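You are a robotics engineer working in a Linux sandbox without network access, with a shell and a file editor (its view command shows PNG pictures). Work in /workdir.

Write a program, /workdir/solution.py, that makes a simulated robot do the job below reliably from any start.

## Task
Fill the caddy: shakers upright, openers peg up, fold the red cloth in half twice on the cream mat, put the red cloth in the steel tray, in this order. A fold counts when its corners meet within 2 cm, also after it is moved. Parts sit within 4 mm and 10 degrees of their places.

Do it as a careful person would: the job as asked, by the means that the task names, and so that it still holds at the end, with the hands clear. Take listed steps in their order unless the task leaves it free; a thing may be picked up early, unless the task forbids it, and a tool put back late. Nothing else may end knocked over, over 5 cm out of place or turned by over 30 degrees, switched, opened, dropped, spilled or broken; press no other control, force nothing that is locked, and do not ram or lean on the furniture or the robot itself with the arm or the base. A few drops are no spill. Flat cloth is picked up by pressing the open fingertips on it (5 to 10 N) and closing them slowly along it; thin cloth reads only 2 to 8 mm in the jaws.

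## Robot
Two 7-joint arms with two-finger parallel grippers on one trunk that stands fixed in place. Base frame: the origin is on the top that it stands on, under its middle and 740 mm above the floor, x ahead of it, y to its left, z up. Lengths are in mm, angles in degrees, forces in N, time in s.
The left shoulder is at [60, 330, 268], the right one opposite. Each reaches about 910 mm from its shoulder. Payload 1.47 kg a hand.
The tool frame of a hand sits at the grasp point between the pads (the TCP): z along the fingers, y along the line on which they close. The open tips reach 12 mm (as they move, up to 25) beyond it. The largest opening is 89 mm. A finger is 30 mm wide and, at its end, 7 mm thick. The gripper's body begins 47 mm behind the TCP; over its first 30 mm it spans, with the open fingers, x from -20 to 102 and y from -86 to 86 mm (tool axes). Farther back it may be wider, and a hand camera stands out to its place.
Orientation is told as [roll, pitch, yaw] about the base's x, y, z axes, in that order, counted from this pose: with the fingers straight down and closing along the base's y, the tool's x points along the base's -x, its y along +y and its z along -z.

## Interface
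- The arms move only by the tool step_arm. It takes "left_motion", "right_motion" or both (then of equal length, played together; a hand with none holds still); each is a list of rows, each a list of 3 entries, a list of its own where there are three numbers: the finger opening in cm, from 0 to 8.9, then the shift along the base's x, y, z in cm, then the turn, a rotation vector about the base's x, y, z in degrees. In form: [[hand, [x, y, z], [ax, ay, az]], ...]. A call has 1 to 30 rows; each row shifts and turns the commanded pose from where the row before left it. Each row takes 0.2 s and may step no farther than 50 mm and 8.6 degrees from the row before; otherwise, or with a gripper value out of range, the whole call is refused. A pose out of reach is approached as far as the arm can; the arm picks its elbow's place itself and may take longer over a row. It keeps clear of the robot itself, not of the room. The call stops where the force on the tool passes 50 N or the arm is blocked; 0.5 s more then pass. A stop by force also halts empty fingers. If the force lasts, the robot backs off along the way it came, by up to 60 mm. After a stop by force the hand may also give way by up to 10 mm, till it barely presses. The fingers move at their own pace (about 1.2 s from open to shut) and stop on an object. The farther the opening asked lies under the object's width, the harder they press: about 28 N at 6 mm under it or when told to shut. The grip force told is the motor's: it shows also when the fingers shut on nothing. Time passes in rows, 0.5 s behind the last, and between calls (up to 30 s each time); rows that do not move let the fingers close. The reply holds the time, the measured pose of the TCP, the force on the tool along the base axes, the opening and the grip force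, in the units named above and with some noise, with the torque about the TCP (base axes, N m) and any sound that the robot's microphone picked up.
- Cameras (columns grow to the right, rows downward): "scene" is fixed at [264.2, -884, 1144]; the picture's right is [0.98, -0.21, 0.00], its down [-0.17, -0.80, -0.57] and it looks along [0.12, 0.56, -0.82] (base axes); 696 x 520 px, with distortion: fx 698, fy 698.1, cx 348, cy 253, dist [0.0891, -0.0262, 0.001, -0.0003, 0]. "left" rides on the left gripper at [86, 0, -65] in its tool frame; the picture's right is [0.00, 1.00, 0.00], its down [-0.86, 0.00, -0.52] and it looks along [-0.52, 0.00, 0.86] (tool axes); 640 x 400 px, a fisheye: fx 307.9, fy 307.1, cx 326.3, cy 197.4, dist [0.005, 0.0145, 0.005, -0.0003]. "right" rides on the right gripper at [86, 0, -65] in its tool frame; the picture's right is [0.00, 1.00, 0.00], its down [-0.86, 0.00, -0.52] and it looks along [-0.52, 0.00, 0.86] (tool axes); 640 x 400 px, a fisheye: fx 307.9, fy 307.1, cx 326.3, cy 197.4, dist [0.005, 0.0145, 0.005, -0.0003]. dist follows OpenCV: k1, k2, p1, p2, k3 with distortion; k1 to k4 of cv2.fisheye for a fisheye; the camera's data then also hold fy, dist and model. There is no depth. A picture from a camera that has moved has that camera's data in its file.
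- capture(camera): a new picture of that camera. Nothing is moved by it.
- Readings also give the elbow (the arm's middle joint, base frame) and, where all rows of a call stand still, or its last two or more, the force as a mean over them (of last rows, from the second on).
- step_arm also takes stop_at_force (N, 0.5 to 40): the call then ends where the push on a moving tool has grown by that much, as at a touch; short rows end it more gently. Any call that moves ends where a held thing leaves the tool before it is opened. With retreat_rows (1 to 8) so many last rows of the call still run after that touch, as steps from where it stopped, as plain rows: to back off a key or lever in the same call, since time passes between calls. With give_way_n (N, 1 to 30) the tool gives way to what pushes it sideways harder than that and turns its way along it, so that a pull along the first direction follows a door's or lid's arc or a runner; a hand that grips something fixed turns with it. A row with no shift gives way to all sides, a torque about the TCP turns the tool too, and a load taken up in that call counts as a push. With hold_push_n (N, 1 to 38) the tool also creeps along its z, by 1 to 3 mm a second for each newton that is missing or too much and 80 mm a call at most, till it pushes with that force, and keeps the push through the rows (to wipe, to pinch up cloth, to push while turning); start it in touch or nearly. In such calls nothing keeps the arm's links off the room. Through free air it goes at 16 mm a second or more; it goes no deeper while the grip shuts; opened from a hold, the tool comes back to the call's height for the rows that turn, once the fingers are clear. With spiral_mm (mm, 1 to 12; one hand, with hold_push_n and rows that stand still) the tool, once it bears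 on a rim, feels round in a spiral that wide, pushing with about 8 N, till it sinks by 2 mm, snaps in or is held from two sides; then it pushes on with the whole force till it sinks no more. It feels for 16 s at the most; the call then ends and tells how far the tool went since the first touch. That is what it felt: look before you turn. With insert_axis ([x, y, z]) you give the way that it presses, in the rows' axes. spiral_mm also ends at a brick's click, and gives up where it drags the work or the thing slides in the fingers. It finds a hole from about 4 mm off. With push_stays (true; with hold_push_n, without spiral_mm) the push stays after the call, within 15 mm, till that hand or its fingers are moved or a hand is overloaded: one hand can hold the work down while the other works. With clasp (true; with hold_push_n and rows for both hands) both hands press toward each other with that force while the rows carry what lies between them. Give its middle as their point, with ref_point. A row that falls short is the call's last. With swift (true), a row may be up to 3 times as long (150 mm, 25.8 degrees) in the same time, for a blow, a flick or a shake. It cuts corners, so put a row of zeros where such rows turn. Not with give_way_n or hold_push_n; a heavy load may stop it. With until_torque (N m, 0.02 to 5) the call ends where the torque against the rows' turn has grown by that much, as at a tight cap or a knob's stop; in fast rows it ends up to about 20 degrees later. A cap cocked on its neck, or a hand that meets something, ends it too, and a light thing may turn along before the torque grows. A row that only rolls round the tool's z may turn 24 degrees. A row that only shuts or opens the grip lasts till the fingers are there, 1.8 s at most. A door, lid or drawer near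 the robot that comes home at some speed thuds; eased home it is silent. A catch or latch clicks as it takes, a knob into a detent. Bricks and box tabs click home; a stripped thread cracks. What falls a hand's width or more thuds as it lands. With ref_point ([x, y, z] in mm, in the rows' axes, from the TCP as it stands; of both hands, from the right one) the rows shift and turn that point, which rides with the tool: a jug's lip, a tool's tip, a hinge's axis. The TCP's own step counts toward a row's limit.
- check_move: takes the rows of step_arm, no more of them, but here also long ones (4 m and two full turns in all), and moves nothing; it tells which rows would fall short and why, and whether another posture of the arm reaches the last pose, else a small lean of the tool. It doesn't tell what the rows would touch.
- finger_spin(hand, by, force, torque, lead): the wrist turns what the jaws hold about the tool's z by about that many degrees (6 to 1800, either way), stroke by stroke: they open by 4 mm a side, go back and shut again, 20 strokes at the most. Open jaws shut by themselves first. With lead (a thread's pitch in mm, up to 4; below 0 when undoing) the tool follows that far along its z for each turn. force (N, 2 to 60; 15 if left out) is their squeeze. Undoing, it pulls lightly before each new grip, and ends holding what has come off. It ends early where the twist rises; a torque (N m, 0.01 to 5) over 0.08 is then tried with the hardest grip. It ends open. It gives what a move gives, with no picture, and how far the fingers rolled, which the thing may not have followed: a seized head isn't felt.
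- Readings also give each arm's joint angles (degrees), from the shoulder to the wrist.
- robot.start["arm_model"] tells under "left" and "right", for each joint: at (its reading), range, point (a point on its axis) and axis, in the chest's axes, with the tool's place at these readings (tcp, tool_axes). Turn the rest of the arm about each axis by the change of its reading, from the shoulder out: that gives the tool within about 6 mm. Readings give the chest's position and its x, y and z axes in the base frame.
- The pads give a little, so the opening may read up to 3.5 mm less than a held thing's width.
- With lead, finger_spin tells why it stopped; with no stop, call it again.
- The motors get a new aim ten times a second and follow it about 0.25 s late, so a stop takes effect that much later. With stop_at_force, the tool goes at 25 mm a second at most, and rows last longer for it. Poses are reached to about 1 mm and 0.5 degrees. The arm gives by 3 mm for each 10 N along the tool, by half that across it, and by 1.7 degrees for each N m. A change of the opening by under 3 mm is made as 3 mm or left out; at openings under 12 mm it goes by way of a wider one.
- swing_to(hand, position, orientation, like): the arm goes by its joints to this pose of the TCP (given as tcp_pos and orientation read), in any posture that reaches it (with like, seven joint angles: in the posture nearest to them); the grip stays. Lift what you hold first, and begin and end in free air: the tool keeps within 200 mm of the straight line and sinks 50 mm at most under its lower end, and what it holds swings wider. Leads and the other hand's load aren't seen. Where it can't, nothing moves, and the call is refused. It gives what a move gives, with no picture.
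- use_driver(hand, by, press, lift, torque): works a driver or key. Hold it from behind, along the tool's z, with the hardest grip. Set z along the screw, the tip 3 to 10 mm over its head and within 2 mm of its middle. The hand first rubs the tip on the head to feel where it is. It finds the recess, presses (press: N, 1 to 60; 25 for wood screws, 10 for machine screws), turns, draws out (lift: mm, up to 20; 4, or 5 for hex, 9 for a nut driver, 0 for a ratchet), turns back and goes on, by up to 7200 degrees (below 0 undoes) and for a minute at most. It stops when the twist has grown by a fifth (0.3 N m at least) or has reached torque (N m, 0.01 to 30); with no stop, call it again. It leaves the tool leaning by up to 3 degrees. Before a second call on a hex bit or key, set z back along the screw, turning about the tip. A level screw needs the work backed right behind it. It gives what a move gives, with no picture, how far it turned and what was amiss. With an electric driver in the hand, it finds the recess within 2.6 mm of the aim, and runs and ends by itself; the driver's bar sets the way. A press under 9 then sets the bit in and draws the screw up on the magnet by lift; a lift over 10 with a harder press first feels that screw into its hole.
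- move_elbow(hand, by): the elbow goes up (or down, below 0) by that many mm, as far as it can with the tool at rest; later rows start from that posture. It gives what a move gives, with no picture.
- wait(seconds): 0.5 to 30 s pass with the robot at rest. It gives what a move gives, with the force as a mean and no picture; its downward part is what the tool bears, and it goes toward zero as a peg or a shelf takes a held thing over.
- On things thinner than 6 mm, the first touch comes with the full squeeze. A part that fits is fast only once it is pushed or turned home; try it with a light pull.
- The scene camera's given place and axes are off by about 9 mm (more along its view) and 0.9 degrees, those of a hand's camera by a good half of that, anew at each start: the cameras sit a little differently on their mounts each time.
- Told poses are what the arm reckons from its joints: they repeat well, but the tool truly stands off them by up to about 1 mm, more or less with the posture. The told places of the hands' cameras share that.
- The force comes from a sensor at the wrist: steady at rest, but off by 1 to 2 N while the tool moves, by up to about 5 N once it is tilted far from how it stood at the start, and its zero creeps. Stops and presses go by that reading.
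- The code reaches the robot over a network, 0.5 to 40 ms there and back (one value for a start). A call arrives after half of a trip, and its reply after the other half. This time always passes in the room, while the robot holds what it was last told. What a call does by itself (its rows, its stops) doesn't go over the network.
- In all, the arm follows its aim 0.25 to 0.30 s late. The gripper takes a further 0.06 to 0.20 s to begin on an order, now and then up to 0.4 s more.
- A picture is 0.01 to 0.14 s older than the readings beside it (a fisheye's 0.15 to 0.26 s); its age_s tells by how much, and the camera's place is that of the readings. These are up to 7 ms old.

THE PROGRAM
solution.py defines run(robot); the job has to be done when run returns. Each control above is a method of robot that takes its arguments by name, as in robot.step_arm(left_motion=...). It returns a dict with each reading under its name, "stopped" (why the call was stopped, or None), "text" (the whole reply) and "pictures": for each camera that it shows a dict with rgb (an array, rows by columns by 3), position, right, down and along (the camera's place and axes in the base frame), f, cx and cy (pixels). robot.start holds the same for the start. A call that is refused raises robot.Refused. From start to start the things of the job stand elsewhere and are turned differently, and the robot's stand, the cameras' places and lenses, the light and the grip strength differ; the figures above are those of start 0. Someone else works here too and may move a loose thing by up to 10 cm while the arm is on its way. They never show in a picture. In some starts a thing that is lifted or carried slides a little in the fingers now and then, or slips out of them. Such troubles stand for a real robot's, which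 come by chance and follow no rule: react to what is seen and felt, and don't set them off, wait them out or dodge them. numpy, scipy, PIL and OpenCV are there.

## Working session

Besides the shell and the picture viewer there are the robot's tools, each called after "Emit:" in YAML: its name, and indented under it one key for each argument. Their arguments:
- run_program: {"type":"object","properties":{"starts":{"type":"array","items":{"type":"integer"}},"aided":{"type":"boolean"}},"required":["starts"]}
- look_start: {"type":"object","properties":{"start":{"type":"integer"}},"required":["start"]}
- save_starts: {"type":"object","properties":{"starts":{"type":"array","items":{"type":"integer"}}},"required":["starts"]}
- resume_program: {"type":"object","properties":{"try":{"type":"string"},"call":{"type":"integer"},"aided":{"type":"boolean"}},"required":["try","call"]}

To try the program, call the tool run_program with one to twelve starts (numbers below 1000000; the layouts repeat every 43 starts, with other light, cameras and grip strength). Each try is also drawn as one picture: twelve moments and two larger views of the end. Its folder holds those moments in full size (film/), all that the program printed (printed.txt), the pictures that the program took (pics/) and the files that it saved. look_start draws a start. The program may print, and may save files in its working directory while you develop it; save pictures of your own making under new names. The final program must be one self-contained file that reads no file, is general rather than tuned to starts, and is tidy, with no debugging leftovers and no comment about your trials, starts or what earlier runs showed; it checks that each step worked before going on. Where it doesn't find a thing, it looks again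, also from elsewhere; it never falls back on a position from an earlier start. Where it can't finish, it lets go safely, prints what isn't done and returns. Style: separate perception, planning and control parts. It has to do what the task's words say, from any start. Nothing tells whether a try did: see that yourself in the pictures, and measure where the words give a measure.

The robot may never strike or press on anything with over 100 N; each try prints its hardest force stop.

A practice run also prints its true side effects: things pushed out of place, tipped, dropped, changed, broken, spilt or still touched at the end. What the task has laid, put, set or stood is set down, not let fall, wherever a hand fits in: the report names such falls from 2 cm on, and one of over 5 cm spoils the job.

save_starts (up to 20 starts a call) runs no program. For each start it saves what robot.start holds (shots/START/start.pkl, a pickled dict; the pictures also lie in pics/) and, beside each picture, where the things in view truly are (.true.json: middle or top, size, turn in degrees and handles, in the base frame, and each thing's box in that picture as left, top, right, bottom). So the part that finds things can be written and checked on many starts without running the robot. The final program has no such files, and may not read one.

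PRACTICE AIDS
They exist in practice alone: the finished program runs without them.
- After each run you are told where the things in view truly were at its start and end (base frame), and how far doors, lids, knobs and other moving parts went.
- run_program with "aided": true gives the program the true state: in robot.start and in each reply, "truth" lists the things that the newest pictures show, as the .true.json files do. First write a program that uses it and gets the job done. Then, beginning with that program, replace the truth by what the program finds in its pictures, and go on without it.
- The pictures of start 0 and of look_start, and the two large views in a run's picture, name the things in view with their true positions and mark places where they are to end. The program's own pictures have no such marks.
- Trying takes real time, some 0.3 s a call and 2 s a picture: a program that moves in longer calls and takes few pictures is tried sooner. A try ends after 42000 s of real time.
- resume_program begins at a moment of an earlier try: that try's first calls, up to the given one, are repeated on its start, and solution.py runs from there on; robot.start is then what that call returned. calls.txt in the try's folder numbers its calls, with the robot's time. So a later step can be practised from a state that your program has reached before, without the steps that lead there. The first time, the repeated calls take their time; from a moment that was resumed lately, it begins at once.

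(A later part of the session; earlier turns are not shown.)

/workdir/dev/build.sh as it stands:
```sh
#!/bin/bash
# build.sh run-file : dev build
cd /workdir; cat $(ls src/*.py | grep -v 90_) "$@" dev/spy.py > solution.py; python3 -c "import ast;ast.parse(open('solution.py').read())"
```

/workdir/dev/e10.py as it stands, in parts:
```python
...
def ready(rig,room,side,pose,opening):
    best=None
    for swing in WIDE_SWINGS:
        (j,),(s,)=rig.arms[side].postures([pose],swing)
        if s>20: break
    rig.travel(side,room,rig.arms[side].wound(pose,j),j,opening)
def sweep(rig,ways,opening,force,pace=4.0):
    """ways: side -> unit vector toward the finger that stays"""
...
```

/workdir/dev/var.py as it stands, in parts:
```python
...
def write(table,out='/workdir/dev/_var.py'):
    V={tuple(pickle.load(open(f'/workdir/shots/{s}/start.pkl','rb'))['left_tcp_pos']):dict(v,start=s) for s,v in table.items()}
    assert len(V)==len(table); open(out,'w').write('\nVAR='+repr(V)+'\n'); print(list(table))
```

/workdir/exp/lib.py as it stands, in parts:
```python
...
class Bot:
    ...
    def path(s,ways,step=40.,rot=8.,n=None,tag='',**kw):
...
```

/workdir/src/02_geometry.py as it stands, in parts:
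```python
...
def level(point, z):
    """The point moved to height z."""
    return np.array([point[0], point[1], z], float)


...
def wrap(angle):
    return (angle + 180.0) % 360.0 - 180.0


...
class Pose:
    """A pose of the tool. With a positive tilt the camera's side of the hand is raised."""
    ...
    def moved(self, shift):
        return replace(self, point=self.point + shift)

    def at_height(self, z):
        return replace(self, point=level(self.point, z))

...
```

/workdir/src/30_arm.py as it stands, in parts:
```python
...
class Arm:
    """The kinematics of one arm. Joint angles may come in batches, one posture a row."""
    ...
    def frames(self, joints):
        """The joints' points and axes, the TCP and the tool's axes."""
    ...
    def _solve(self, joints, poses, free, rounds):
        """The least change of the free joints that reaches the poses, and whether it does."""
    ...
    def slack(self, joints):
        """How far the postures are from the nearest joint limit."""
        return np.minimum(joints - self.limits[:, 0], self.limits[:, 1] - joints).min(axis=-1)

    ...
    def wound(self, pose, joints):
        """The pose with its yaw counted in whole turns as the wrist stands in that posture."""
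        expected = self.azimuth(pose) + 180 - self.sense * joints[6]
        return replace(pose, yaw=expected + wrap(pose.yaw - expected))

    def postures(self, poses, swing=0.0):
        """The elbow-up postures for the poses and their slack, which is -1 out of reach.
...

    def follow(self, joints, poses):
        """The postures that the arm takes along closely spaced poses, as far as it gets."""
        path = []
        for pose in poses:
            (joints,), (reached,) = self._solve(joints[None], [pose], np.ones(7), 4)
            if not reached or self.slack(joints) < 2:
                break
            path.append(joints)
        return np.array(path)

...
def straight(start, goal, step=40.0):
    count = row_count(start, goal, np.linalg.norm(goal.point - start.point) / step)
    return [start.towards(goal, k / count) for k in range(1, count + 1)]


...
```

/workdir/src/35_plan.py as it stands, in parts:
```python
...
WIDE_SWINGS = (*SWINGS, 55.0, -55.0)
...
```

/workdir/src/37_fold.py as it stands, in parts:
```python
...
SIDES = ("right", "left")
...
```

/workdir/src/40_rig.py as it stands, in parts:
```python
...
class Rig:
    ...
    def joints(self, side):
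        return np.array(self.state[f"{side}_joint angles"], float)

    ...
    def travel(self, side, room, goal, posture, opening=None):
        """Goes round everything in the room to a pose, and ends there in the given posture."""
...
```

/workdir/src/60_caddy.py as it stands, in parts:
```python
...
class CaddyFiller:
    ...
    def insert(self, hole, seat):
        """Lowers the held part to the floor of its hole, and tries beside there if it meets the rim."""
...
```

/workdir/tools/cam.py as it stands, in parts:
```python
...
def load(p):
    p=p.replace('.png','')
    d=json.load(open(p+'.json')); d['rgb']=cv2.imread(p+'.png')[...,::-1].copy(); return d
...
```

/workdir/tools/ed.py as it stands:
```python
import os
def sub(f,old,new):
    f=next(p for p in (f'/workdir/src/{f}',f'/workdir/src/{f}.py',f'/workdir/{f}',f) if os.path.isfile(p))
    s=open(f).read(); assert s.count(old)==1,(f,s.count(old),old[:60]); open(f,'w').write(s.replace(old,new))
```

```bash
cd /workdir; cat dev/e10.py; cat dev/_var.py; cat dev/spy.py; cat dev/mock.py
```

```text
def truth_now(rig,cams=('scene',)):
    for c in cams: rig.robot.capture(camera=c)
    t=[t for t in SPY.truth if t['name']=='red cloth'][0]
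    return t
STAGE=[]
def stage(rig,room,tag,cams=('scene',)):
    t=truth_now(rig,cams); o=np.array(t['own_corners'],float); c=room.mat.local(o)
    print('  TRUE',tag,np.c_[c,o[:,2]].round().astype(int).tolist(),'hull',room.mat.local(np.array(t['corners'],float)).round().astype(int).tolist(),'top',t['top_z'])
    STAGE.append(dict(tag=tag,c=c,z=o[:,2],t=t,w=[rig.width(s) for s in SIDES],tips=[room.mat.local(rig.pose(s).to_base(UP*25)) for s in SIDES],hull=room.mat.local(np.array(t['corners'],float)),tray=room.tray and room.tray.local(o))); pickle.dump(dict(v=VARIANT,S=STAGE),open('stages.pkl','wb'))
    return o*(1,1,0),np.array(t['corners'],float)*(1,1,0)
def ready(rig,room,side,pose,opening):
    best=None
    for swing in WIDE_SWINGS:
        (j,),(s,)=rig.arms[side].postures([pose],swing)
        if s>20: break
    rig.travel(side,room,rig.arms[side].wound(pose,j),j,opening)
def sweep(rig,ways,opening,force,pace=4.0):
    """ways: side -> unit vector toward the finger that stays"""
    n=int(np.ceil((opening-13)/pace)); rows={}
    for side,d in ways.items():
        rows[side]=[[opening/10,[0,0,0],[0,0,0]]]*5
        for k in range(1,n+1): rows[side].append([(opening-(opening-13)*k/n)/10,(d*(opening-13)/n/20+UP*1e-3).tolist(),[0,0,0]])
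        rows[side]+= [[0.0,(d*0.2+UP*1e-3).tolist(),[0,0,0]]]*2
        rig.opening[side]=0.0
    rig._play(rows,hold_push_n=force)
def shift(rig,vs,n):
    rig._play({s:[[rig.opening[s]/10,(v/n/10).tolist(),[0,0,0]]]*n for s,v in vs.items()})
def go(rig,paths,step,opening=None):
    if opening is not None: rig.opening.update(dict.fromkeys(paths,opening))
    if s:=rig._play(rig._rows(paths,step)): raise Failure(s)
def leaned(place,yaw,direction,lean): return tips_at(place,yaw,roll=lean*np.sign(wrap(yaw-direction)))
def fold1(rig,room,o):
    L,R=(o[0]+o[3])/2,(o[1]+o[2])/2; cr=bearing(L-R); d=heading(cr-90); f=FOLDS[0]
    P={'right':R+heading(cr)*15+d*1,'left':L-heading(cr)*28+d*4}; yaw={'right':cr,'left':cr+180}
    sh=VARIANT.get('end',160)-((L+R)/2-room.mat.middle)@d
    K={s:fold_poses(f,P[s],yaw[s],cr-90,sh,heading(cr)*(50 if s=='left' else -50)) for s in SIDES}
    side=-heading(cr)*(((L+R)/2-room.mat.middle)@heading(cr)+12)
    K={s:(*K[s][:2],[K[s][2][0]]+[p.moved(side) for p in K[s][2][1:]],[p.moved(side) for p in K[s][3]]) for s in SIDES}
    for s in SIDES: ready(rig,room,s,K[s][0],48.0)
    go(rig,{s:[K[s][1].moved(UP*35)] for s in SIDES},45); go(rig,{s:[K[s][1]] for s in SIDES},20)
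    rig.press(SIDES,7.0,4,then_open_to=13.0); rig.opening.update(dict.fromkeys(SIDES,0.0))
    shift(rig,{s:UP*0.3 for s in SIDES},3); shift(rig,{s:UP*32 for s in SIDES},3)
    go(rig,{s:K[s][2][1:] for s in SIDES},28); rig.grip(SIDES,25.0)
    go(rig,{s:K[s][3][:1] for s in SIDES},16); go(rig,{s:K[s][3][1:] for s in SIDES},35)
def ends(room,o,k):
    far=k[np.argsort(room.mat.local(k)[:,0])[2:]]; far=far[np.argsort(room.mat.local(far)[:,1])]
    return {'right':(o[1]+o[2])/2,'left':far[0]},{'right':(o[0]+o[3])/2,'left':far[1]}
def fold2(rig,room,o,k,v):
    global AXES
    a=v.get('a',30); op=a+v.get('gap',10); A,B=ends(room,o,k); lean=v.get('lean',15); over=v.get('over',4); rad=v.get('rad',.95); dx=v.get('dx',-3)
    ang=bearing(B['right']-A['right']); d=heading(ang); x=heading(ang-90); AXES=x,d
    ins={'right':x*v.get('ir',20),'left':A['left']-A['right']-x*v.get('il',18)}; yaw={'right':ang-90,'left':ang+90}; A=A['right']
    def at(s,place,h,lean): return tips_at(level(place+ins[s],h),yaw[s],0,lean*np.sign(wrap(yaw[s]-ang)))
    start={s:at(s,A+d*(a-op/2),11,-v.get('roll',8)) for s in SIDES}
    ready(rig,room,'right',start['right'].at_height(180).moved(-d*60),op); ready(rig,room,'left',start['left'].at_height(180).moved(d*60),op)
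    go(rig,{s:[start[s].at_height(150),start[s].moved(UP*30)] for s in SIDES},45); go(rig,{s:[start[s]] for s in SIDES},20); stage(rig,room,'pre')
    sweep(rig,{s:d for s in SIDES},op,v.get('F',6)); shift(rig,{s:UP*0.3 for s in SIDES},2)
    shift(rig,{s:UP*27 for s in SIDES},3); o,k=stage(rig,room,'l0',('right',))
    tip=level(rig.pose('right').to_base(UP*25),0); B=(o[0]+o[3])/2; p=283-((B-tip)@d+5); STAGE[-1].update(a=a,p=p)
    p=float(np.clip(p,14,40)) if v.get('usep') else 18.0; R=141.5-p
    def arc(s,angle,r,lean): return at(s,B-d*(141.5+r*np.cos(np.radians(angle)))+x*dx*angle/180,8+r*np.sin(np.radians(angle)),lean)
    go(rig,{s:[arc(s,t,R*rad*f,lean*max(t-60,0)/70) for t,f in((35,1.03),(60,1),(90,.95),(115,.93),(135,.95))] for s in SIDES},28)
    o,k=stage(rig,room,'top',('right',))
    if v.get('aim',1): B=(o[0]+o[3])/2
    go(rig,{s:[at(s,B-d*(p+8-over)+x*dx,34,lean)] for s in SIDES},20)
    o,k=stage(rig,room,'near',('right',))
    go(rig,{s:[at(s,B-d*(p-over)+x*dx,v.get('z',15),lean)] for s in SIDES},12); rig.grip(SIDES,25.0); stage(rig,room,'open',('right',))
    go(rig,{s:[at(s,B+d*12+x*dx,18,0)] for s in SIDES},12); shift(rig,{s:UP*110 for s in SIDES},3)
    go(rig,{'left':[rig.pose('left').moved(d*150+UP*60)]},49)
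    go(rig,{'right':[Pose(level(B+x*70-d*70,220),yaw['right'])]},49,60.0)
def haul(rig,room,o,k,v):
    loc=room.mat.local(k); near=k[np.argsort(loc[:,1])[:2]]; near=near[np.argsort(room.mat.local(near)[:,0])]
    tipc=o[3]+AXES[0]*189-AXES[1]*140; print('  closed',room.mat.local(tipc).round(),room.mat.local(near[1]).round()); ang=bearing(o[3]-tipc); d=heading(ang); a=v.get('a',46); into=room.tray.angle-36.4-10
    op=a+8; yaw=ang+90; pinch=tipc+d*(a-2); start=leaned(level(tipc+d*(a-8)/2,17),yaw,ang,-v.get('roll',2)); way=d
    goal=room.tray.middle+heading(into)*(120-a)
    ready(rig,room,'right',start.at_height(180),op)
    go(rig,{'right':[start.moved(UP*35)]},45); go(rig,{'right':[start]},20)
    sweep(rig,{'right':way},op,v.get('F',5),5.0); shift(rig,{'right':UP*0.3},2); shift(rig,{'right':UP*15},2); o,k=stage(rig,room,'hlift',('right',))
    pinch=level(rig.pose('right').to_base(UP*25),0); p=float(np.clip(235-np.linalg.norm(o[3]-pinch),15,55)); goal=room.tray.middle+heading(into)*(120-p); print('  HAULP',p); STAGE[-1]['hp']=p
    h1,a2,h2=v.get('c',(200,-10,200))
    handles=np.array([pinch,pinch+heading(room.mat.angle-95)*h1,goal-heading(room.mat.angle+a2)*h2,goal]); u=np.linspace(0,1,19)[:,None]
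    curve=np.hstack([(1-u)**3,3*u*(1-u)**2,3*u**2*(1-u),u**3])@handles
    t=pinch+d*150; yaws=[]
    for q in curve[1:]: t=q-unit(q-t)*150; yaws.append(yaw+wrap(bearing(t-q)-ang))
    yaws=np.array(yaws)+np.linspace(0,1,18)**3*v.get('twist',10)
    path=[tips_at(level(p,v.get('z',35)),y) for p,y in zip(curve[1:],yaws)]; path.append(path[-1].at_height(v.get('zend',32)))
    def outward(p,t):
        R=Rotation.from_rotvec(heading(bearing(p.point-rig.arms['right'].shoulder)-90)*t,degrees=True).as_matrix()@p.axes@np.diag([-1.,1,-1])
        r,ti,y=Rotation.from_matrix(R).as_euler('xyz',degrees=True); return tips_at(p.to_base(UP*25),y,ti,r)
    path=[outward(p,t) for p,t in zip(path,np.r_[np.linspace(0,1,18)**3,1]*12)]
    go(rig,{'right':path},45); stage(rig,room,'hdown',('right',)); rig.grip(['right'],25.0)
    shift(rig,{'right':heading(into)*6+UP*25},2); shift(rig,{'right':UP*150-heading(into)*100},4)
def run(robot):
    global VARIANT
    VARIANT=v=VAR[tuple(robot.start['left_tcp_pos'])]; print(v); rig=Rig(robot); T={t['name']:t for t in robot.start['truth']}
    room=Room(mat=Placed(level(T['cream mat']['top'],0),T['cream mat']['yaw']+90)); scout=Scout(rig); scout.park_left(); scout.unwind()
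    o=np.array(T['red cloth']['own_corners'],float)*(1,1,0); tray=Placed(level(T['steel tray']['centre'],0),T['steel tray']['yaw'])
    fold1(rig,room,o); o,k=stage(rig,room,'f1',('right',))
    fold2(rig,room,o,k,v['f2']); o,k=stage(rig,room,'f2',('right',)); room.tray=tray
    haul(rig,room,o,k,v['h']); stage(rig,room,'h',('right',))
    print('Done',rig.state['time'])

VAR={(460.5, 47.8, 224.9): {'f2': {}, 'h': {'roll': 8}, 'start': 0}, (462.8, 8.0, 326.5): {'f2': {'roll': 11}, 'h': {'roll': 11}, 'start': 1}, (489.9, 12.4, 348.0): {'f2': {'a': 24, 'roll': 10}, 'h': {'roll': 8, 'a': 36}, 'start': 3}, (462.4, 16.5, 253.2): {'f2': {'roll': 6}, 'h': {'roll': 10, 'a': 36}, 'start': 8}, (556.7, 19.9, 273.5): {'f2': {'a': 24, 'aim': 0}, 'h': {'roll': 6}, 'start': 11}, (462.8, 6.6, 301.5): {'f2': {'ir': 28, 'il': 15, 'aim': 0}, 'h': {'roll': 8, 'a': 28}, 'start': 15}, (462.8, -16.0, 348.7): {'f2': {'a': 34, 'usep': 1}, 'h': {'roll': 8, 'twist': 20}, 'start': 16}, (389.8, 44.5, 329.2): {'f2': {'roll': 11, 'a': 27, 'F': 10, 'rad': 0.88}, 'h': {'roll': 8, 'z': 45}, 'start': 30}, (462.9, -5.7, 304.6): {'f2': {'ir': 14, 'aim': 0, 'rad': 1.0}, 'h': {'roll': 12, 'a': 40}, 'start': 31}, (460.4, 50.9, 225.0): {'f2': {'F': 3.5, 'over': 10}, 'h': {'roll': 8, 'a': 40, 'F': 8}, 'start': 32}, (497.2, -16.1, 283.6): {'f2': {'roll': 14, 'a': 27, 'aim': 0, 'over': 0}, 'h': {'roll': 8, 'a': 54}, 'start': 33}, (388.9, 46.7, 286.2): {'f2': {'ir': 28, 'il': 15, 'roll': 10, 'over': 8, 'aim': 0}, 'h': {'roll': 6, 'a': 40}, 'start': 37}}


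import sys, time, pickle, traceback
class Spy:
    """Development only: logs every call and keeps the truth away from the program."""
    def __init__(s, robot):
        s._r=robot; s.start=robot.start; s.Refused=robot.Refused; s.n=0; s.truth=robot.start.get('truth') or []; s.log=[]; s.last=robot.start
    def __getattr__(s, name):
        f=getattr(s._r,name)
        def call(**kw):
            t=time.time(); s.n+=1
            opts={k:(np.round(v,2).tolist() if isinstance(v,(list,float)) else v) for k,v in kw.items() if not k.endswith('_motion')}
            try: r=f(**kw)
            except s.Refused as e:
                print(f'#{s.n} {name} REFUSED {e}'); raise
            s.log.append((s.n,name,kw,{k:v for k,v in r.items() if k!='pictures'}))
            if name=='capture':
                s.truth=r.get('truth') or s.truth; print(f'#{s.n} capture {kw["camera"]}')
                for t in r.get('truth') or []:
                    if t['name']=='red cloth' and SHOW_CLOTH: print('   CLOTH',np.array(t['own_corners']).astype(int).tolist(),'top',t['top_z'])
            elif name=='check_move': print(f'#{s.n} check', {k:v for k,v in r.items() if k not in('pictures','truth')})
            else:
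                s.last=r; hs=[h for h in('left','right') if h+'_motion' in kw or kw.get('hand')==h] or ['right']
                rows=len(kw.get(hs[0]+'_motion',[])); note=[l for l in r['text'].split('\n') if l and not l.startswith(('left_','right_','time','chest','left joints','right joints','stopped'))]
                print(f"#{s.n} [{r['time']:.1f}] {name}{rows or ''} {opts or ''} "+' | '.join(f"{h[0]} p{r[h+'_tcp_pos']} o{r[h+'_orientation']} F{r[h+'_wrist_force']} w{r[h+'_width']} g{r[h+'_finger_force']} j{np.round(r[h+'_joint angles']).astype(int).tolist()}" for h in hs)+f" ({time.time()-t:.0f}s)"+(f" STOP {r['stopped'][:75]}" if r['stopped'] else '')+(f" NOTE {note}" if note else ''))
            return r
        return call
SHOW_CLOTH=False
_run=run
def run(robot):
    global SPY
    out=sys.stdout; sys.stdout=open('out.txt','w',buffering=1); SPY=Spy(robot)
    try: _run(SPY)
    except BaseException: traceback.print_exc(file=sys.stdout); print("!! "+traceback.format_exc().strip().split("\n")[-1])
    finally:
        pickle.dump(SPY.log,open('log.pkl','wb')); sys.stdout.close(); sys.stdout=out
        print(''.join(l for l in open('out.txt') if l.startswith(('Done','Not done','!')))[:500])
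"""A kinematic stand-in for the robot, to catch slips in the code before a real try."""
import sys,os,json,glob,pickle,numpy as np
from scipy.spatial.transform import Rotation
class Mock:
    class Refused(Exception): pass
    def __init__(s,start,G,cloths):
        s.start=pickle.load(open(f'/workdir/shots/{start}/start.pkl','rb')); s.G=G
        t=json.load(open(glob.glob(f'/workdir/shots/{start}/**/*scene.true.json',recursive=True)[0])); s.T=t if isinstance(t,list) else t['things']
        s.start['truth']=s.T; s.st={k:v for k,v in s.start.items() if k!='pictures'}; s.arms={h:G['Arm'](s.start,h) for h in('left','right')}; s.cloths=cloths; s.pinches=0
        s.st.update(text='',stopped=None); s.cmd={}
    def pose(s,h):
        r,t,y=s.st[h+'_orientation']; return s.G['Pose'](np.array(s.st[h+'_tcp_pos'],float),y,t,r)
    def put(s,h,p,j):
        s.st[h+'_tcp_pos']=p.point.round(1).tolist(); s.st[h+'_orientation']=[round(float(x),1) for x in(p.roll,p.tilt,p.yaw)]; s.st[h+'_joint angles']=j.round(1).tolist()
    def step_arm(s,**kw):
        s.st=dict(s.st); s.pinches+='hold_push_n' in kw and len(kw['right_motion'])!=6
        for h in('left','right'):
            rows=kw.get(h+'_motion')
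            if not rows: continue
            assert 1<=len(rows)<=30; p=s.pose(h); j=np.array(s.st[h+'_joint angles'],float)
            for w,d,r in rows:
                assert 0<=w<=8.9 and np.linalg.norm(d)<=5 and (np.linalg.norm(r)<=8.6),(w,d,r)
                R=Rotation.from_rotvec(r,degrees=True).as_matrix()@p.axes@np.diag([-1.,1,-1]); a,b,c=Rotation.from_matrix(R).as_euler('xyz',degrees=True)
                p=s.G['Pose'](p.point+np.array(d)*10,c,b,a); (j,),(ok,)=s.arms[h]._solve(j[None],[p],np.ones(7),6)
                if not ok or s.arms[h].slack(j)<0: print('MOCK short',h,p,j.round())
            s.put(h,p,j); s.st[h+'_width']=max(w*10,4.5)
        s.st['time']+=len(rows or kw['left_motion'])*.2+.5
        return s.st
    def swing_to(s,hand,position,orientation,like):
        s.st=dict(s.st); s.put(hand,s.G['Pose'](np.array(position),*orientation[::-1]),np.array(like)); return s.st
    def capture(s,camera):
        m=[t for t in s.T if t['name']=='cream mat'][0]; M=s.G['Placed'](np.array(m['top'],float),m['yaw']+90)
        own,hull=s.cloths[0 if s.pinches<2 or (s.pinches==2 and s.st['right_width']<10) else 1]; f=lambda c:M.at(*np.array(c,float).T).tolist()
        return dict(pictures={},truth=[dict(name='red cloth',own_corners=f(own),corners=f(hull),top_z=19)])
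CL=[([(-35,141),(-33,-141),(-31,-141),(-27,141)],[(-35,141),(-33,-141),(160,-141),(160,141)]),([(-35,141),(-33,141),(-31,141),(-27,141)],[(-35,141),(-33,0),(160,0),(160,141)])]
if __name__=='__main__':
    os.makedirs('/tmp/mock',exist_ok=True); os.chdir('/tmp/mock')
    for st in sys.argv[1:]:
        G={}; exec(open('/workdir/solution.py').read(),G); G['run'](Mock(int(st),G,CL)); print(st,[l[:150] for l in open('out.txt') if l.startswith('MOCK')][:3])
```

```bash
cd /workdir; python3 - <<'E'
import sys; sys.path.insert(0,'tools')
from ed import sub
sub('dev/e10.py','''def ready(rig,room,side,pose,opening):
    best=None
    for swing in WIDE_SWINGS:
        (j,),(s,)=rig.arms[side].postures([pose],swing)
        if s>20: break
''','''def ready(rig,room,side,pose,opening,then=None):
    arm=rig.arms[side]; opts=[]
    for swing in WIDE_SWINGS:
        (j,),(s,)=arm.postures([pose],swing)
        if then is not None and s>0:
            way=straight(pose,then); path=arm.follow(j,way); s=min(s,arm.slack(path).min()) if len(path)==len(way) else -1
        opts.append((-min(s,10),abs(swing),len(opts),j))
    j=min(opts)[3]; print('  ready',side,[round(-o[0]) for o in opts],j.round())
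''')
sub('dev/e10.py',"moved(-d*60),op); ready(rig,room,'left',start['left'].at_height(180).moved(d*60),op)","moved(-d*30),op,start['right']); ready(rig,room,'left',start['left'].at_height(180).moved(d*60),op,start['left'])")
E
dev/build.sh dev/_var.py dev/e10.py; python3 dev/mock.py 0 1 33; grep -h "ready" /tmp/mock/out.txt; cat tools/st.py tools/gr.py
```

```text
Done 73.10000000000001

0 []
Done 72.9

1 []
!! Failure: the right hand has no clear way

33 []
  ready right [10, 10, 10, 10, 10] [ 27.  -8.   0. 134.   0.  54. 118.]
  ready left [10, 10, 10, 10, 10] [ 20. -11.   0. 137.  -0.  54. 109.]
  ready right [-1, -1, -1, -1, -1] [-36. -22.  55. 139.  38.  56. 176.]
  File "<string>", line 1774, in ready
import sys,glob,pickle,numpy as np,itertools
tags=sys.argv[2].split(',') if len(sys.argv)>2 else ['f1','f2','h']
for run in sorted(glob.glob(f'runs/{sys.argv[1]}_start*'),key=lambda r:int(r.split('start')[1])):
    try: D=pickle.load(open(run+'/stages.pkl','rb'))
    except Exception: print(run,'-'); continue
    o=run[5:].replace('_start',':')+' '+' / '.join(' '.join(f"{a}{b}" for a,b in x.items()) for k,x in D['v'].items() if isinstance(x,dict))
    for s in D['S']:
        c=s['c']; t=s['tag']
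        if t=='lift': o+=f" w{s['w']}"
        if t=='hlift': o+=f" w{s['w'][0]}"
        if t not in tags: continue
        if t=='f1': o+=f" |1 L{(c[0]-c[3]).round().astype(int)} R{(c[1]-c[2]).round().astype(int)}"
        else:
            d=(c-c[3]).round().astype(int); c3=np.c_[c,s['z']]; f=lambda c:max(np.linalg.norm(a-b) for a,b in itertools.combinations(c,2))
            o+=f" |{t} *{f(c):.0f}/{f(c3):.0f}* 0{d[0]} 1{d[1]} 2{d[2]} z{s['z'].astype(int)}"
            if t=='h':
                k=np.array(s['t']['corners'],float); m=np.array(s['t']['own_corners'],float).mean(0); far=k[np.argmax(np.linalg.norm(k-m,axis=1))]-m
                o+=f" ang{np.degrees(np.arctan2(far[1],far[0])):.0f} at{s['tray'].mean(0).round().astype(int)}"
    print(' '.join(o.replace('[ ','[').replace('[ ','[').split()))
import sys,glob,pickle,numpy as np
for run in sorted(glob.glob(f'runs/{sys.argv[1]}_start*'),key=lambda r:int(r.split('start')[1])):
    D=pickle.load(open(run+'/stages.pkl','rb')); print(run[9:],D['v']['f2']); prev=None
    for s in D['S']:
        c=np.c_[s['c'],s['z']]; t=s['tips'][0]; rel=(c-[*t,0]).round().astype(int)
        if s['tag']=='pre': prev=s
        elif 'p' in s: print(f"   {s['tag']} a{s['a']} p{s['p']:.0f} w{s['w'][0]} c1{rel[1]} c2{rel[2]} pre12{(prev['c'][1]-prev['c'][2]).round()} slide{(s['c'][3]-prev['c'][3]).round()}")
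        elif s['tag'] in('top','near') and len(sys.argv)>2: print(f"   {s['tag']} c1{rel[1]} c2{rel[2]} c3{rel[3]}")
        elif s['tag']=='f2': print('   f2',(c-[*c[3,:2],0]).round().astype(int).tolist())
```

```bash
cd /workdir; python3 - <<'E'
import sys; sys.path.insert(0,'tools')
from ed import sub
sub('src/30_arm.py','''    def follow(self, joints, poses):''','''    def leaning(self, pose, lean):
        """The posture for a pose in which the upper arm leans to its left by about that angle, or None."""
        (joints,), _ = self.postures([pose])
        turn = np.degrees(np.arctan(lean / (joints[1] or 1.0)))
        joints[:3] += self.sense * turn, np.copysign(np.hypot(joints[1], lean), joints[1]) - joints[1], -self.sense * turn
        (joints,), (reached,) = self._solve(joints[None], [pose], np.ones(7), 12)
        joints[6] = wrap(joints[6])
        return joints if reached else None

    def follow(self, joints, poses):''')
E
cat tools/load.py; python3 - <<'E'
import sys; sys.path.insert(0,'/workdir/tools')
from load import *
import pickle
S=pickle.load(open('/workdir/shots/0/start.pkl','rb'))
A={s:Arm(S,s) for s in SIDES}
print(A['right'].limits, A['right'].sense, A['left'].sense)
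for side,p in (('right',Pose(np.array([416,-100,35.]),0,0,-8)),('right',Pose(np.array([416,-100,35.]),0,0,8)),('right',Pose(np.array([436,-130,35.]),45,0,8)),('left',Pose(np.array([570,-100,35.]),180))):
    for lean in (0,-10,-20,-30,-45,20):
        j=A[side].leaning(p,lean); pts=A[side].frames(j[None])[0][0]
        print(side,p.roll,p.yaw,lean,j.round(),pts[3].round())
E
```

```text
import sys,glob,json,pickle,cv2,numpy as np,os
G={}
exec(''.join(open(f).read() for f in sorted(glob.glob('/workdir/src/*.py'))),G)
def shot(path):
    j=json.load(open(path.replace('.png','.json'))); j['rgb']=cv2.imread(path)[...,::-1].copy(); return j
def pic(run,n,cam='right'):
    m,t=pickle.load(open(f'/workdir/runs/{run}/mount.pkl','rb')); return G['Picture'](shot(f'/workdir/runs/{run}/pics/{int(n):03d}_{cam}.png'),m,t)
def pics(run,cam='right'): return sorted(int(os.path.basename(f)[:3]) for f in glob.glob(f'/workdir/runs/{run}/pics/*_{cam}.png'))[1:]
globals().update({k:v for k,v in G.items() if not k.startswith('__')})
[[-175.  175.]
 [-116.  118.]
 [-175.  175.]
 [  -3.  181.]
 [-175.  175.]
 [ -95.  178.]
 [-175.  175.]] 1.0 -1.0
right -8 0 0 [  35.   14.   -0.  134.  -11.   37. -136.] [ 161. -259.  539.]
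right -8 0 -10 [   6.   17.   29.  133.  -24.   39. -127.] [ 184. -291.  536.]
right -8 0 -20 [  -6.   19.   40.  133.  -30.   41. -122.] [ 197. -309.  531.]
right -8 0 -30 [ -13.   22.   47.  133.  -34.   43. -119.] [ 206. -323.  527.]
right -8 0 -45 [ -16.   23.   51.  132.  -37.   44. -117.] [ 212. -331.  524.]
right -8 0 20 [  76.   19.  -40.  134.    9.   36. -151.] [ 125. -210.  532.]
right 8 0 0 [  32.   11.   -0.  142.   17.   24. -164.] [ 151. -274.  546.]
right 8 0 -10 [  -2.   13.   32.  142.    1.   23. -152.] [ 170. -306.  544.]
right 8 0 -20 [ -13.   15.   41.  142.   -7.   23. -146.] [ 177. -320.  541.]
right 8 0 -30 [ -17.   16.   46.  142.  -11.   23. -143.] [ 182. -329.  540.]
right 8 0 -45 [ -22.   17.   49.  142.  -15.   24. -140.] [ 186. -337.  537.]
right 8 0 20 [  76.   16.  -43.  140.   38.   29. -179.] [ 122. -226.  540.]
right 8 45 0 [ 26.  14.   0. 135.  14.  34. 149.] [ 169. -277.  540.]
right 8 45 -10 [ -4.  16.  29. 136.  -0.  33. 159.] [ 185. -313.  537.]
right 8 45 -20 [-15.  18.  40. 136.  -7.  33. 164.] [ 193. -332.  534.]
right 8 45 -30 [-22.  20.  46. 136. -13.  34. 168.] [ 199. -346.  530.]
right 8 45 -45 [-25.  21.  49. 135. -15.  34. 170.] [ 202. -352.  529.]
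right 8 45 20 [ 67.  19. -41. 134.  32.  39. 136.] [ 143. -223.  533.]
left 0.0 180 0 [40. 52. -0. 72. -0. 56. 40.] [261. 160. 407.]
left 0.0 180 -10 [45. 52. -7. 72.  7. 57. 37.] [252. 149. 406.]
left 0.0 180 -20 [ 49.  53. -13.  71.  13.  57.  34.] [243. 139. 404.]
left 0.0 180 -30 [ 52.  54. -18.  71.  18.  58.  31.] [236. 131. 402.]
left 0.0 180 -45 [ 56.  55. -25.  71.  24.  59.  28.] [228. 121. 397.]
left 0.0 180 20 [ 31.  53.  13.  71. -13.  57.  46.] [279. 182. 404.]
```

```bash
cd /workdir; python3 - <<'E'
import sys; sys.path.insert(0,'tools')
from ed import sub
sub('src/30_arm.py',"self._solve(joints[None], [pose], np.ones(7), 12)","self._solve(joints[None], [pose], np.array([1.0, 0, 1, 1, 1, 1, 1]), 12)")
E
python3 - <<'E'
import sys; sys.path.insert(0,'/workdir/tools')
from load import *
import pickle
S=pickle.load(open('/workdir/shots/0/start.pkl','rb'))
A={s:Arm(S,s) for s in SIDES}
for side,p in (('right',Pose(np.array([416,-100,35.]),0,0,8)),('right',Pose(np.array([436,-130,35.]),45,0,8)),('right',Pose(np.array([365,-130,35.]),45,0,8)),('right',Pose(np.array([365,-60,35.]),45,0,8)),('left',Pose(np.array([570,-100,35.]),180))):
    for lean in (0,-10,-20,-30,-45,20):
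        j=A[side].leaning(p,lean)
        if j is None: print(side,lean,None); continue
        pts=A[side].frames(j[None])[0][0]
        print(side,p.roll,p.yaw,lean,j.round(),pts[3].round())
E
```

```text
right 8 0 0 [  32.   11.   -0.  142.   17.   24. -164.] [ 151. -274.  546.]
right 8 0 -10 [ -13.   15.   42.  142.   -7.   23. -146.] [ 178. -321.  541.]
right 8 0 -20 [ -32.   23.   59.  141.  -28.   26. -131.] [ 201. -366.  528.]
right 8 0 -30 [ -41.   32.   67.  139.  -45.   32. -119.] [ 221. -407.  506.]
right 8 0 -45 [ -48.   46.   75.  137.  -61.   43. -108.] [ 245. -461.  461.]
right 8 0 20 [ 92.  23. -59. 139.  50.  35. 173.] [  99. -190.  528.]
right 8 45 0 [ 26.  14.  -0. 135.  14.  34. 149.] [ 169. -277.  540.]
right 8 45 -10 [-11.  17.  36. 136.  -4.  33. 162.] [ 190. -325.  536.]
right 8 45 -20 [-31.  24.  54. 135. -21.  35. 175.] [ 209. -369.  522.]
right 8 45 -30 [ -41.   33.   64.  134.  -36.   40. -175.] [ 226. -411.  501.]
right 8 45 -45 [ -49.   47.   74.  132.  -53.   50. -164.] [ 246. -465.  457.]
right 8 45 20 [ 80.  24. -54. 133.  42.  43. 129.] [ 128. -191.  522.]
right 8 45 0 [ 31.   5.   0. 149.  16.  30. 152.] [ 125. -291.  556.]
right 8 45 -10 [-36.  11.  64. 149.  -5.  29. 167.] [ 151. -338.  551.]
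right 8 45 -20 [ -49.   21.   74.  148.  -24.   31. -179.] [ 175. -384.  537.]
right 8 45 -30 [ -53.   30.   78.  147.  -40.   36. -168.] [ 195. -426.  515.]
right 8 45 -45 [ -57.   45.   81.  145.  -56.   47. -156.] [ 219. -481.  469.]
right 8 45 20 [107.  21. -74. 146.  46.  40. 130.] [  73. -204.  537.]
right 8 45 0 [ 39.  10.  -0. 141.  16.  30. 160.] [ 141. -264.  547.]
right 8 45 -10 [ -6.  14.  43. 141.  -4.  29. 175.] [ 173. -306.  542.]
right 8 45 -20 [ -25.   23.   61.  141.  -23.   32. -171.] [ 202. -346.  529.]
right 8 45 -30 [ -34.   32.   69.  139.  -38.   36. -160.] [ 229. -384.  507.]
right 8 45 -45 [ -40.   46.   76.  137.  -55.   47. -149.] [ 261. -433.  462.]
right 8 45 20 [101.  23. -61. 138.  46.  40. 139.] [  79. -187.  529.]
left 0.0 180 0 [40. 52.  0. 72. -0. 56. 40.] [261. 160. 407.]
left 0.0 180 -10 [ 49.  53. -14.  71.  13.  57.  33.] [242. 138. 404.]
left 0.0 180 -20 [ 58.  56. -28.  71.  26.  60.  27.] [224. 116. 395.]
left 0.0 180 -30 [ 65.  60. -41.  70.  39.  64.  22.] [208.  97. 380.]
left 0.0 180 -45 [ 72.  69. -59.  68.  57.  72.  16.] [188.  74. 349.]
left 0.0 180 20 [ 23.  56.  28.  71. -26.  60.  53.] [298. 205. 395.]
```

```bash
cd /workdir; python3 - <<'E'
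import sys,re; sys.path.insert(0,'tools')
from ed import sub
s=open('dev/e10.py').read()
a=s.index('def ready('); b=s.index('def sweep(')
s=s[:a]+'''def ready(rig,room,side,pose,opening,lean=None):
    arm=rig.arms[side]
    for swing in WIDE_SWINGS:
        (j,),(s,)=arm.postures([pose],swing)
        if s>20: break
    if lean is not None: j=arm.leaning(pose,lean)
    rig.travel(side,room,arm.wound(pose,j),j,opening)
'''+s[b:]
s=s.replace("start['right'].at_height(180).moved(-d*30),op,start['right'])","Pose(level(start['right'].point-d*50,180),yaw['right']-20),op,-15)").replace(",op,start['left'])",",op)")
open('dev/e10.py','w').write(s)
E
dev/build.sh dev/_var.py dev/e10.py; python3 dev/mock.py 0 1 33 37
```

```text
Done 72.90000000000002

0 ['MOCK short right Pose(point=array([ 417.02299706, -104.55029006,   65.75670172]), yaw=np.float64(-0.20317567146636598), tilt=np.float64(2.544443745170', 'MOCK short right Pose(point=array([ 417.01149853, -104.57514503,   50.77835086]), yaw=np.float64(-0.2015878357331736), tilt=np.float64(0.0), roll=np.f', 'MOCK short right Pose(point=array([ 417.02299706, -104.55029006,   35.75670172]), yaw=np.float64(-0.20317567146634768), tilt=np.float64(0.0), roll=np.']
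Done 73.0

1 ['MOCK short right Pose(point=array([416.00803966,  32.23438154, 144.30155525]), yaw=np.float64(-0.2031756714663485), tilt=np.float64(0.0), roll=np.floa', 'MOCK short right Pose(point=array([415.88555819,  56.44497662, 137.83189787]), yaw=np.float64(-0.2031756714663493), tilt=np.float64(-1.272221872585406', 'MOCK short right Pose(point=array([415.76307672,  80.65557171, 131.36224048]), yaw=np.float64(-0.2031756714663493), tilt=np.float64(-1.272221872585406']
Done 72.4

33 ['MOCK short left Pose(point=array([ 571.00880799, -108.48423342,  150.        ]), yaw=np.float64(179.79682432853363), tilt=np.float64(2.544443745170813', 'MOCK short right Pose(point=array([416.00803966,  32.23438154, 144.30155525]), yaw=np.float64(-0.2031756714663493), tilt=np.float64(0.0), roll=np.floa', 'MOCK short right Pose(point=array([415.88555819,  56.44497662, 137.83189787]), yaw=np.float64(-0.2031756714663493), tilt=np.float64(-1.272221872585406']
Done 72.4

37 ['MOCK short right Pose(point=array([424.00798936,  32.20601292, 144.30155525]), yaw=np.float64(-0.2031756714663493), tilt=np.float64(0.0), roll=np.floa', 'MOCK short right Pose(point=array([423.88550789,  56.41660801, 137.83189787]), yaw=np.float64(-0.2031756714663493), tilt=np.float64(-1.272221872585406', 'MOCK short right Pose(point=array([423.76302642,  80.62720309, 131.36224048]), yaw=np.float64(-0.2031756714663493), tilt=np.float64(-1.272221872585406']
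```

```bash
cd /workdir; python3 dev/mock.py 0 >/dev/null; grep -v "^  TRUE" /tmp/mock/out.txt | sed -e 's/np.float64//g' | cut -c1-260 | sed -n 18,50p
```

```text
#17 [29.8] step_arm30  r p[434.7, -149.3, 178.6] o[0.0, 0.0, -43.7] F[0.0, 0.0, 0.0] w40.0 g0.0 j[11, -7, 14, 133, 2, 54, -112] (0s)
#18 [31.3] step_arm5  r p[416.8, -154.6, 180.0] o[0.0, 0.0, -20.2] F[0.0, 0.0, 0.0] w40.0 g0.0 j[13, -11, 13, 136, 3, 54, -136] (0s)
#19 [31.3] swing_to {'hand': 'right', 'position': [416.8, -154.6, 180.0], 'like': [47.86, -11.1, -21.04, 136.35, -4.89, 54.14, -129.75], 'orientation': [0.0, 0.0, -20.2]} r p[416.8, -154.6, 180.0] o[0.0, 0.0, -20.2] F[0.0, 0.0, 0.0] w40.0 g0.0 j[48, -11, -21, 
#20 [31.3] swing_to {'hand': 'right', 'position': [416.8, -154.6, 180.0], 'like': [83.65, -18.22, -54.78, 135.82, -17.89, 56.26, -119.37], 'orientation': [0.0, 0.0, -20.2]} r p[416.8, -154.6, 180.0] o[0.0, 0.0, -20.2] F[0.0, 0.0, 0.0] w40.0 g0.0 j[84, -18, -55
#21 [35.0] step_arm16  l p[571.2, -44.4, 180.0] o[-8.0, 0.0, 179.8] F[0.0, 0.0, 0.0] w40.0 g0.1 j[29, 41, 15, 67, -16, 79, 45] (0s)
#22 [35.0] swing_to {'hand': 'left', 'position': [571.2, -44.4, 180.0], 'like': [38.51, 40.06, 0.0, 67.13, -6.42, 77.87, 39.93], 'orientation': [-8.0, 0.0, 179.8]} l p[571.2, -44.4, 180.0] o[-8.0, 0.0, 179.8] F[0.0, 0.0, 0.0] w40.0 g0.1 j[38, 40, 0, 67, -6, 78
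MOCK short right Pose(point=array([ 417.02299706, -104.55029006,   65.75670172]), yaw=(-0.20317567146636598), tilt=(2.5444437451708134e-14), roll=(7.999999999999998)) [  94.   13.  -63.  140.   35.   34. -177.]
#23 [36.7] step_arm6  l p[571.0, -104.4, 65.8] o[-8.0, 0.0, 179.8] F[0.0, 0.0, 0.0] w40.0 g0.1 j[42, 56, 0, 57, -7, 72, 45] | r p[417.0, -104.6, 65.8] o[8.0, 0.0, -0.2] F[0.0, 0.0, 0.0] w40.0 g0.0 j[94, 13, -63, 140, 35, 34, -177] (0s)
MOCK short right Pose(point=array([ 417.01149853, -104.57514503,   50.77835086]), yaw=(-0.2015878357331736), tilt=(0.0), roll=(7.999999999999998)) [  91.   17.  -58.  140.   40.   33. -181.]
MOCK short right Pose(point=array([ 417.02299706, -104.55029006,   35.75670172]), yaw=(-0.20317567146634768), tilt=(0.0), roll=(7.999999999999996)) [  87.   19.  -54.  140.   45.   32. -184.]
#24 [37.6] step_arm2  l p[571.0, -104.4, 35.8] o[-8.0, 0.0, 179.8] F[0.0, 0.0, 0.0] w40.0 g0.1 j[42, 59, 0, 58, -7, 68, 45] | r p[417.0, -104.6, 35.8] o[8.0, 0.0, -0.2] F[0.0, 0.0, 0.0] w40.0 g0.0 j[87, 20, -54, 140, 45, 32, -184] (0s)
#25 capture scene
MOCK short right Pose(point=array([ 417. , -104.6,   35.8]), yaw=(-0.2000000000000003), tilt=(0.0), roll=(8.0)) [  87.   19.  -54.  140.   45.   32. -184.]
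MOCK short right Pose(point=array([ 417. , -104.6,   35.8]), yaw=(-0.2000000000000003), tilt=(0.0), roll=(8.0)) [  87.   19.  -54.  140.   45.   32. -184.]
MOCK short right Pose(point=array([ 417. , -104.6,   35.8]), yaw=(-0.2000000000000003), tilt=(0.0), roll=(8.0)) [  87.   19.  -54.  140.   45.   32. -184.]
MOCK short right Pose(point=array([ 417. , -104.6,   35.8]), yaw=(-0.2000000000000003), tilt=(0.0), roll=(8.0)) [  87.   19.  -54.  140.   45.   32. -184.]
MOCK short right Pose(point=array([ 417. , -104.6,   35.8]), yaw=(-0.2000000000000003), tilt=(0.0), roll=(8.0)) [  87.   19.  -54.  140.   45.   32. -184.]
MOCK short right Pose(point=array([ 417.00683886, -102.6714407 ,   35.81      ]), yaw=(-0.2000000000000003), tilt=(0.0), roll=(8.0)) [  87.   20.  -54.  139.   45.   32. -184.]
MOCK short right Pose(point=array([ 417.01367773, -100.74288139,   35.82      ]), yaw=(-0.2000000000000003), tilt=(0.0), roll=(8.0)) [  87.   20.  -54.  139.   45.   32. -184.]
MOCK short right Pose(point=array([417.02051659, -98.81432209,  35.83      ]), yaw=(-0.2000000000000003), tilt=(0.0), roll=(8.0)) [  87.   20.  -54.  139.   46.   32. -184.]
MOCK short right Pose(point=array([417.02735545, -96.88576279,  35.84      ]), yaw=(-0.2000000000000003), tilt=(0.0), roll=(8.0)) [  87.   20.  -54.  139.   46.   32. -184.]
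MOCK short right Pose(point=array([417.03419431, -94.95720349,  35.85      ]), yaw=(-0.2000000000000003), tilt=(0.0), roll=(8.0)) [  87.   20.  -54.  139.   46.   33. -183.]
MOCK short right Pose(point=array([417.04103318, -93.02864418,  35.86      ]), yaw=(-0.2000000000000003), tilt=(0.0), roll=(8.0)) [  88.   20.  -54.  138.   46.   33. -183.]
MOCK short right Pose(point=array([417.04787204, -91.10008488,  35.87      ]), yaw=(-0.2000000000000003), tilt=(0.0), roll=(8.0)) [  88.   21.  -53.  138.   46.   33. -183.]
MOCK short right Pose(point=array([417.05496419, -89.10009745,  35.88      ]), yaw=(-0.2000000000000003), tilt=(0.0), roll=(8.0)) [  88.   21.  -53.  138.   46.   33. -183.]
MOCK short right Pose(point=array([417.06205635, -87.10011003,  35.89      ]), yaw=(-0.2000000000000003), tilt=(0.0), roll=(8.0)) [  88.   21.  -53.  138.   46.   33. -183.]
#26 [40.9] step_arm14 {'hold_push_n': 6} l p[571.1, -86.9, 35.9] o[-8.0, 0.0, 179.8] F[0.0, 0.0, 0.0] w4.5 g0.1 j[41, 55, 0, 65, -7, 66, 44] | r p[417.1, -87.1, 35.9] o[8.0, 0.0, -0.2] F[0.0, 0.0, 0.0] w4.5 g0.0 j[88, 21, -53, 138, 46, 33, -183] (0s)
MOCK short right Pose(point=array([417.1 , -87.1 ,  36.05]), yaw=(-0.2000000000000003), tilt=(0.0), roll=(8.0)) [  88.   21.  -53.  138.   46.   33. -183.]
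MOCK short right Pose(point=array([417.1, -87.1,  36.2]), yaw=(-0.2000000000000003), tilt=(0.0), roll=(8.0)) [  88.   21.  -53.  138.   46.   33. -183.]
#27 [41.8] step_arm2  l p[571.1, -86.9, 36.2] o[-8.0, 0.0, 179.8] F[0.0, 0.0, 0.0] w4.5 g0.1 j[41, 55, 0, 65, -7, 66, 44] | r p[417.1, -87.1, 36.2] o[8.0, 0.0, -0.2] F[0.0, 0.0, 0.0] w4.5 g0.0 j[88, 21, -53, 138, 46, 33, -182] (0s)
MOCK short right Pose(point=array([417.1, -87.1,  45.2]), yaw=(-0.2000000000000003), tilt=(0.0), roll=(8.0)) [  90.   19.  -55.  138.   43.   33. -181.]
MOCK short right Pose(point=array([417.1, -87.1,  54.2]), yaw=(-0.2000000000000003), tilt=(0.0), roll=(8.0)) [  91.   18.  -58.  138.   40.   34. -178.]
MOCK short right Pose(point=array([417.1, -87.1,  63.2]), yaw=(-0.2000000000000003), tilt=(0.0), roll=(8.0)) [  93.   16.  -60.  138.   38.   35. -176.]
```

```bash
cd /workdir; python3 - <<'E'
import sys,re; sys.path.insert(0,'tools')
from ed import sub
sub('dev/e10.py',"def ready(rig,room,side,pose,opening,lean=None):","def ready(rig,room,side,pose,opening,lean=None,then=None):")
sub('dev/e10.py',"j=arm.leaning(pose,lean)","j=arm.follow(arm.leaning(then,lean),straight(then,then.at_height(150),20)+straight(then.at_height(150),pose))[-1]")
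sub('dev/e10.py',"op,-15)","op,-12,start['right'])")
E
dev/build.sh dev/_var.py dev/e10.py; python3 dev/mock.py 0 1 33 37 | cut -c1-300;  grep -v "^  TRUE" /tmp/mock/out.txt | sed -e 's/np.float64//g' | cut -c1-260 | sed -n 18,40p
```

```text
Done 72.90000000000002

0 []
Done 72.50000000000001

1 []
Done 71.9

33 ['MOCK short left Pose(point=array([ 571.00880799, -108.48423342,  150.        ]), yaw=np.float64(179.79682432853363), tilt=np.float64(2.544443745170813', 'MOCK short right Pose(point=array([ 417.00856907, -108.61898435,  150.        ]), yaw=np.float64(-0.20317567146637633), tilt=np.float64(-1.27
Done 71.9

37 []
#17 [29.2] step_arm30  r p[442.6, -149.6, 178.6] o[0.0, 0.0, -43.5] F[0.0, 0.0, 0.0] w40.0 g0.0 j[9, -6, 16, 132, 2, 54, -113] (0s)
#18 [30.7] step_arm5  r p[424.9, -155.4, 180.0] o[0.0, 0.0, -20.2] F[0.0, 0.0, 0.0] w40.0 g0.0 j[11, -9, 14, 135, 3, 54, -136] (0s)
#19 [30.7] swing_to {'hand': 'right', 'position': [424.9, -155.4, 180.0], 'like': [-35.8, -17.64, 58.54, 134.49, 18.09, 56.29, -148.59], 'orientation': [0.0, 0.0, -20.2]} r p[424.9, -155.4, 180.0] o[0.0, 0.0, -20.2] F[0.0, 0.0, 0.0] w40.0 g0.0 j[-36, -18, 58, 
#20 [34.4] step_arm16  l p[574.2, -45.3, 180.0] o[-10.0, 0.0, 179.8] F[0.0, 0.0, 0.0] w40.0 g0.0 j[30, 43, 15, 63, -18, 82, 45] (0s)
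#21 [34.4] swing_to {'hand': 'left', 'position': [574.2, -45.3, 180.0], 'like': [38.98, 42.41, 0.0, 63.17, -7.89, 80.8, 40.46], 'orientation': [-10.0, 0.0, 179.8]} l p[574.2, -45.3, 180.0] o[-10.0, 0.0, 179.8] F[0.0, 0.0, 0.0] w40.0 g0.0 j[39, 42, 0, 63, -8, 8
#22 [36.1] step_arm6  l p[574.0, -105.3, 65.6] o[-10.0, 0.0, 179.8] F[0.0, 0.0, 0.0] w40.0 g0.0 j[42, 60, 0, 52, -8, 76, 45] | r p[425.0, -105.4, 65.6] o[10.0, 0.0, -0.2] F[0.0, 0.0, 0.0] w40.0 g0.0 j[-30, 12, 58, 142, -3, 27, -150] (0s)
#23 [37.0] step_arm2  l p[574.0, -105.3, 35.6] o[-10.0, 0.0, 179.8] F[0.0, 0.0, 0.0] w40.0 g0.0 j[42, 62, 0, 53, -8, 72, 45] | r p[425.0, -105.4, 35.6] o[10.0, 0.0, -0.2] F[0.0, 0.0, 0.0] w40.0 g0.0 j[-24, 18, 50, 142, -12, 22, -144] (0s)
#24 capture scene
#25 [40.3] step_arm14 {'hold_push_n': 6} l p[574.1, -87.8, 35.7] o[-10.0, 0.0, 179.8] F[0.0, 0.0, 0.0] w4.5 g0.0 j[41, 58, 0, 60, -8, 69, 45] | r p[425.1, -87.9, 35.7] o[10.0, 0.0, -0.2] F[0.0, 0.0, 0.0] w4.5 g0.0 j[-20, 19, 48, 140, -14, 23, -141] (0s)
#26 [41.2] step_arm2  l p[574.1, -87.8, 36.0] o[-10.0, 0.0, 179.8] F[0.0, 0.0, 0.0] w4.5 g0.0 j[41, 58, 0, 60, -8, 69, 45] | r p[425.1, -87.9, 36.0] o[10.0, 0.0, -0.2] F[0.0, 0.0, 0.0] w4.5 g0.0 j[-20, 19, 48, 140, -14, 23, -141] (0s)
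#27 [42.3] step_arm3  l p[574.1, -87.8, 63.0] o[-10.0, 0.0, 179.8] F[0.0, 0.0, 0.0] w4.5 g0.0 j[41, 56, 0, 59, -8, 72, 44] | r p[425.1, -87.9, 63.0] o[10.0, 0.0, -0.2] F[0.0, 0.0, 0.0] w4.5 g0.0 j[-26, 15, 55, 140, -7, 27, -146] (0s)
#28 capture right
#29 [45.0] step_arm11  l p[572.6, 115.3, 110.8] o[16.1, 0.0, 179.8] F[0.0, 0.0, 0.0] w4.5 g0.0 j[11, 21, 8, 112, 18, 44, 5] | r p[423.6, 115.1, 110.8] o[-16.1, -0.0, -0.2] F[0.0, 0.0, 0.0] w4.5 g0.0 j[26, 45, 42, 81, -36, 81, -107] (0s)
#30 capture right
#31 [46.3] step_arm4  l p[572.0, 159.5, 58.1] o[15.0, 0.0, 179.8] F[0.0, 0.0, 0.0] w4.5 g0.0 j[8, 25, 7, 115, 19, 38, -1] | r p[423.0, 159.4, 58.1] o[-15.0, 0.0, -0.2] F[0.0, 0.0, 0.0] w4.5 g0.0 j[33, 56, 39, 70, -39, 80, -105] (0s)
#32 capture right
#33 [47.2] step_arm2  l p[572.0, 167.5, 39.1] o[15.0, 0.0, 179.8] F[0.0, 0.0, 0.0] w4.5 g0.0 j[7, 27, 7, 116, 20, 35, -3] | r p[423.0, 167.4, 39.1] o[-15.0, 0.0, -0.2] F[0.0, 0.0, 0.0] w4.5 g0.0 j[34, 58, 38, 68, -40, 79, -105] (0s)
#34 [47.9] step_arm1  l p[572.0, 167.5, 39.1] o[15.0, 0.0, 179.8] F[0.0, 0.0, 0.0] w25.0 g0.0 j[7, 27, 7, 116, 20, 35, -3] | r p[423.0, 167.4, 39.1] o[-15.0, 0.0, -0.2] F[0.0, 0.0, 0.0] w25.0 g0.0 j[34, 58, 38, 68, -40, 79, -105] (0s)
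#35 capture right
#36 [48.8] step_arm2  l p[572.0, 183.1, 43.0] o[0.0, 0.0, 179.8] F[0.0, 0.0, 0.0] w25.0 g0.0 j[19, 27, -3, 114, 2, 39, 14] | r p[423.0, 182.9, 43.0] o[-0.0, 0.0, -0.2] F[0.0, 0.0, 0.0] w25.0 g0.0 j[24, 53, 43, 84, -39, 59, -104] (0s)
#37 [49.9] step_arm3  l p[572.0, 183.1, 153.0] o[0.0, 0.0, 179.8] F[0.0, 0.0, 0.0] w25.0 g0.0 j[19, 16, -3, 109, 1, 55, 15] | r p[423.0, 182.9, 153.0] o[0.0, 0.0, -0.2] F[0.0, 0.0, 0.0] w25.0 g0.0 j[22, 44, 48, 79, -33, 71, -107] (0s)
#38 [51.2] step_arm4  l p[572.5, 333.1, 213.0] o[0.0, 0.0, 179.8] F[0.0, 0.0, 0.0] w25.0 g0.0 j[9, 9, -10, 109, 2, 62, -2] (0s)
#39 [52.3] step_arm3  r p[467.8, 100.8, 220.0] o[0.0, 0.0, -0.2] F[0.0, 0.0, 0.0] w60.0 g0.0 j[8, 34, 52, 85, -28, 74, -117] (0s)
```

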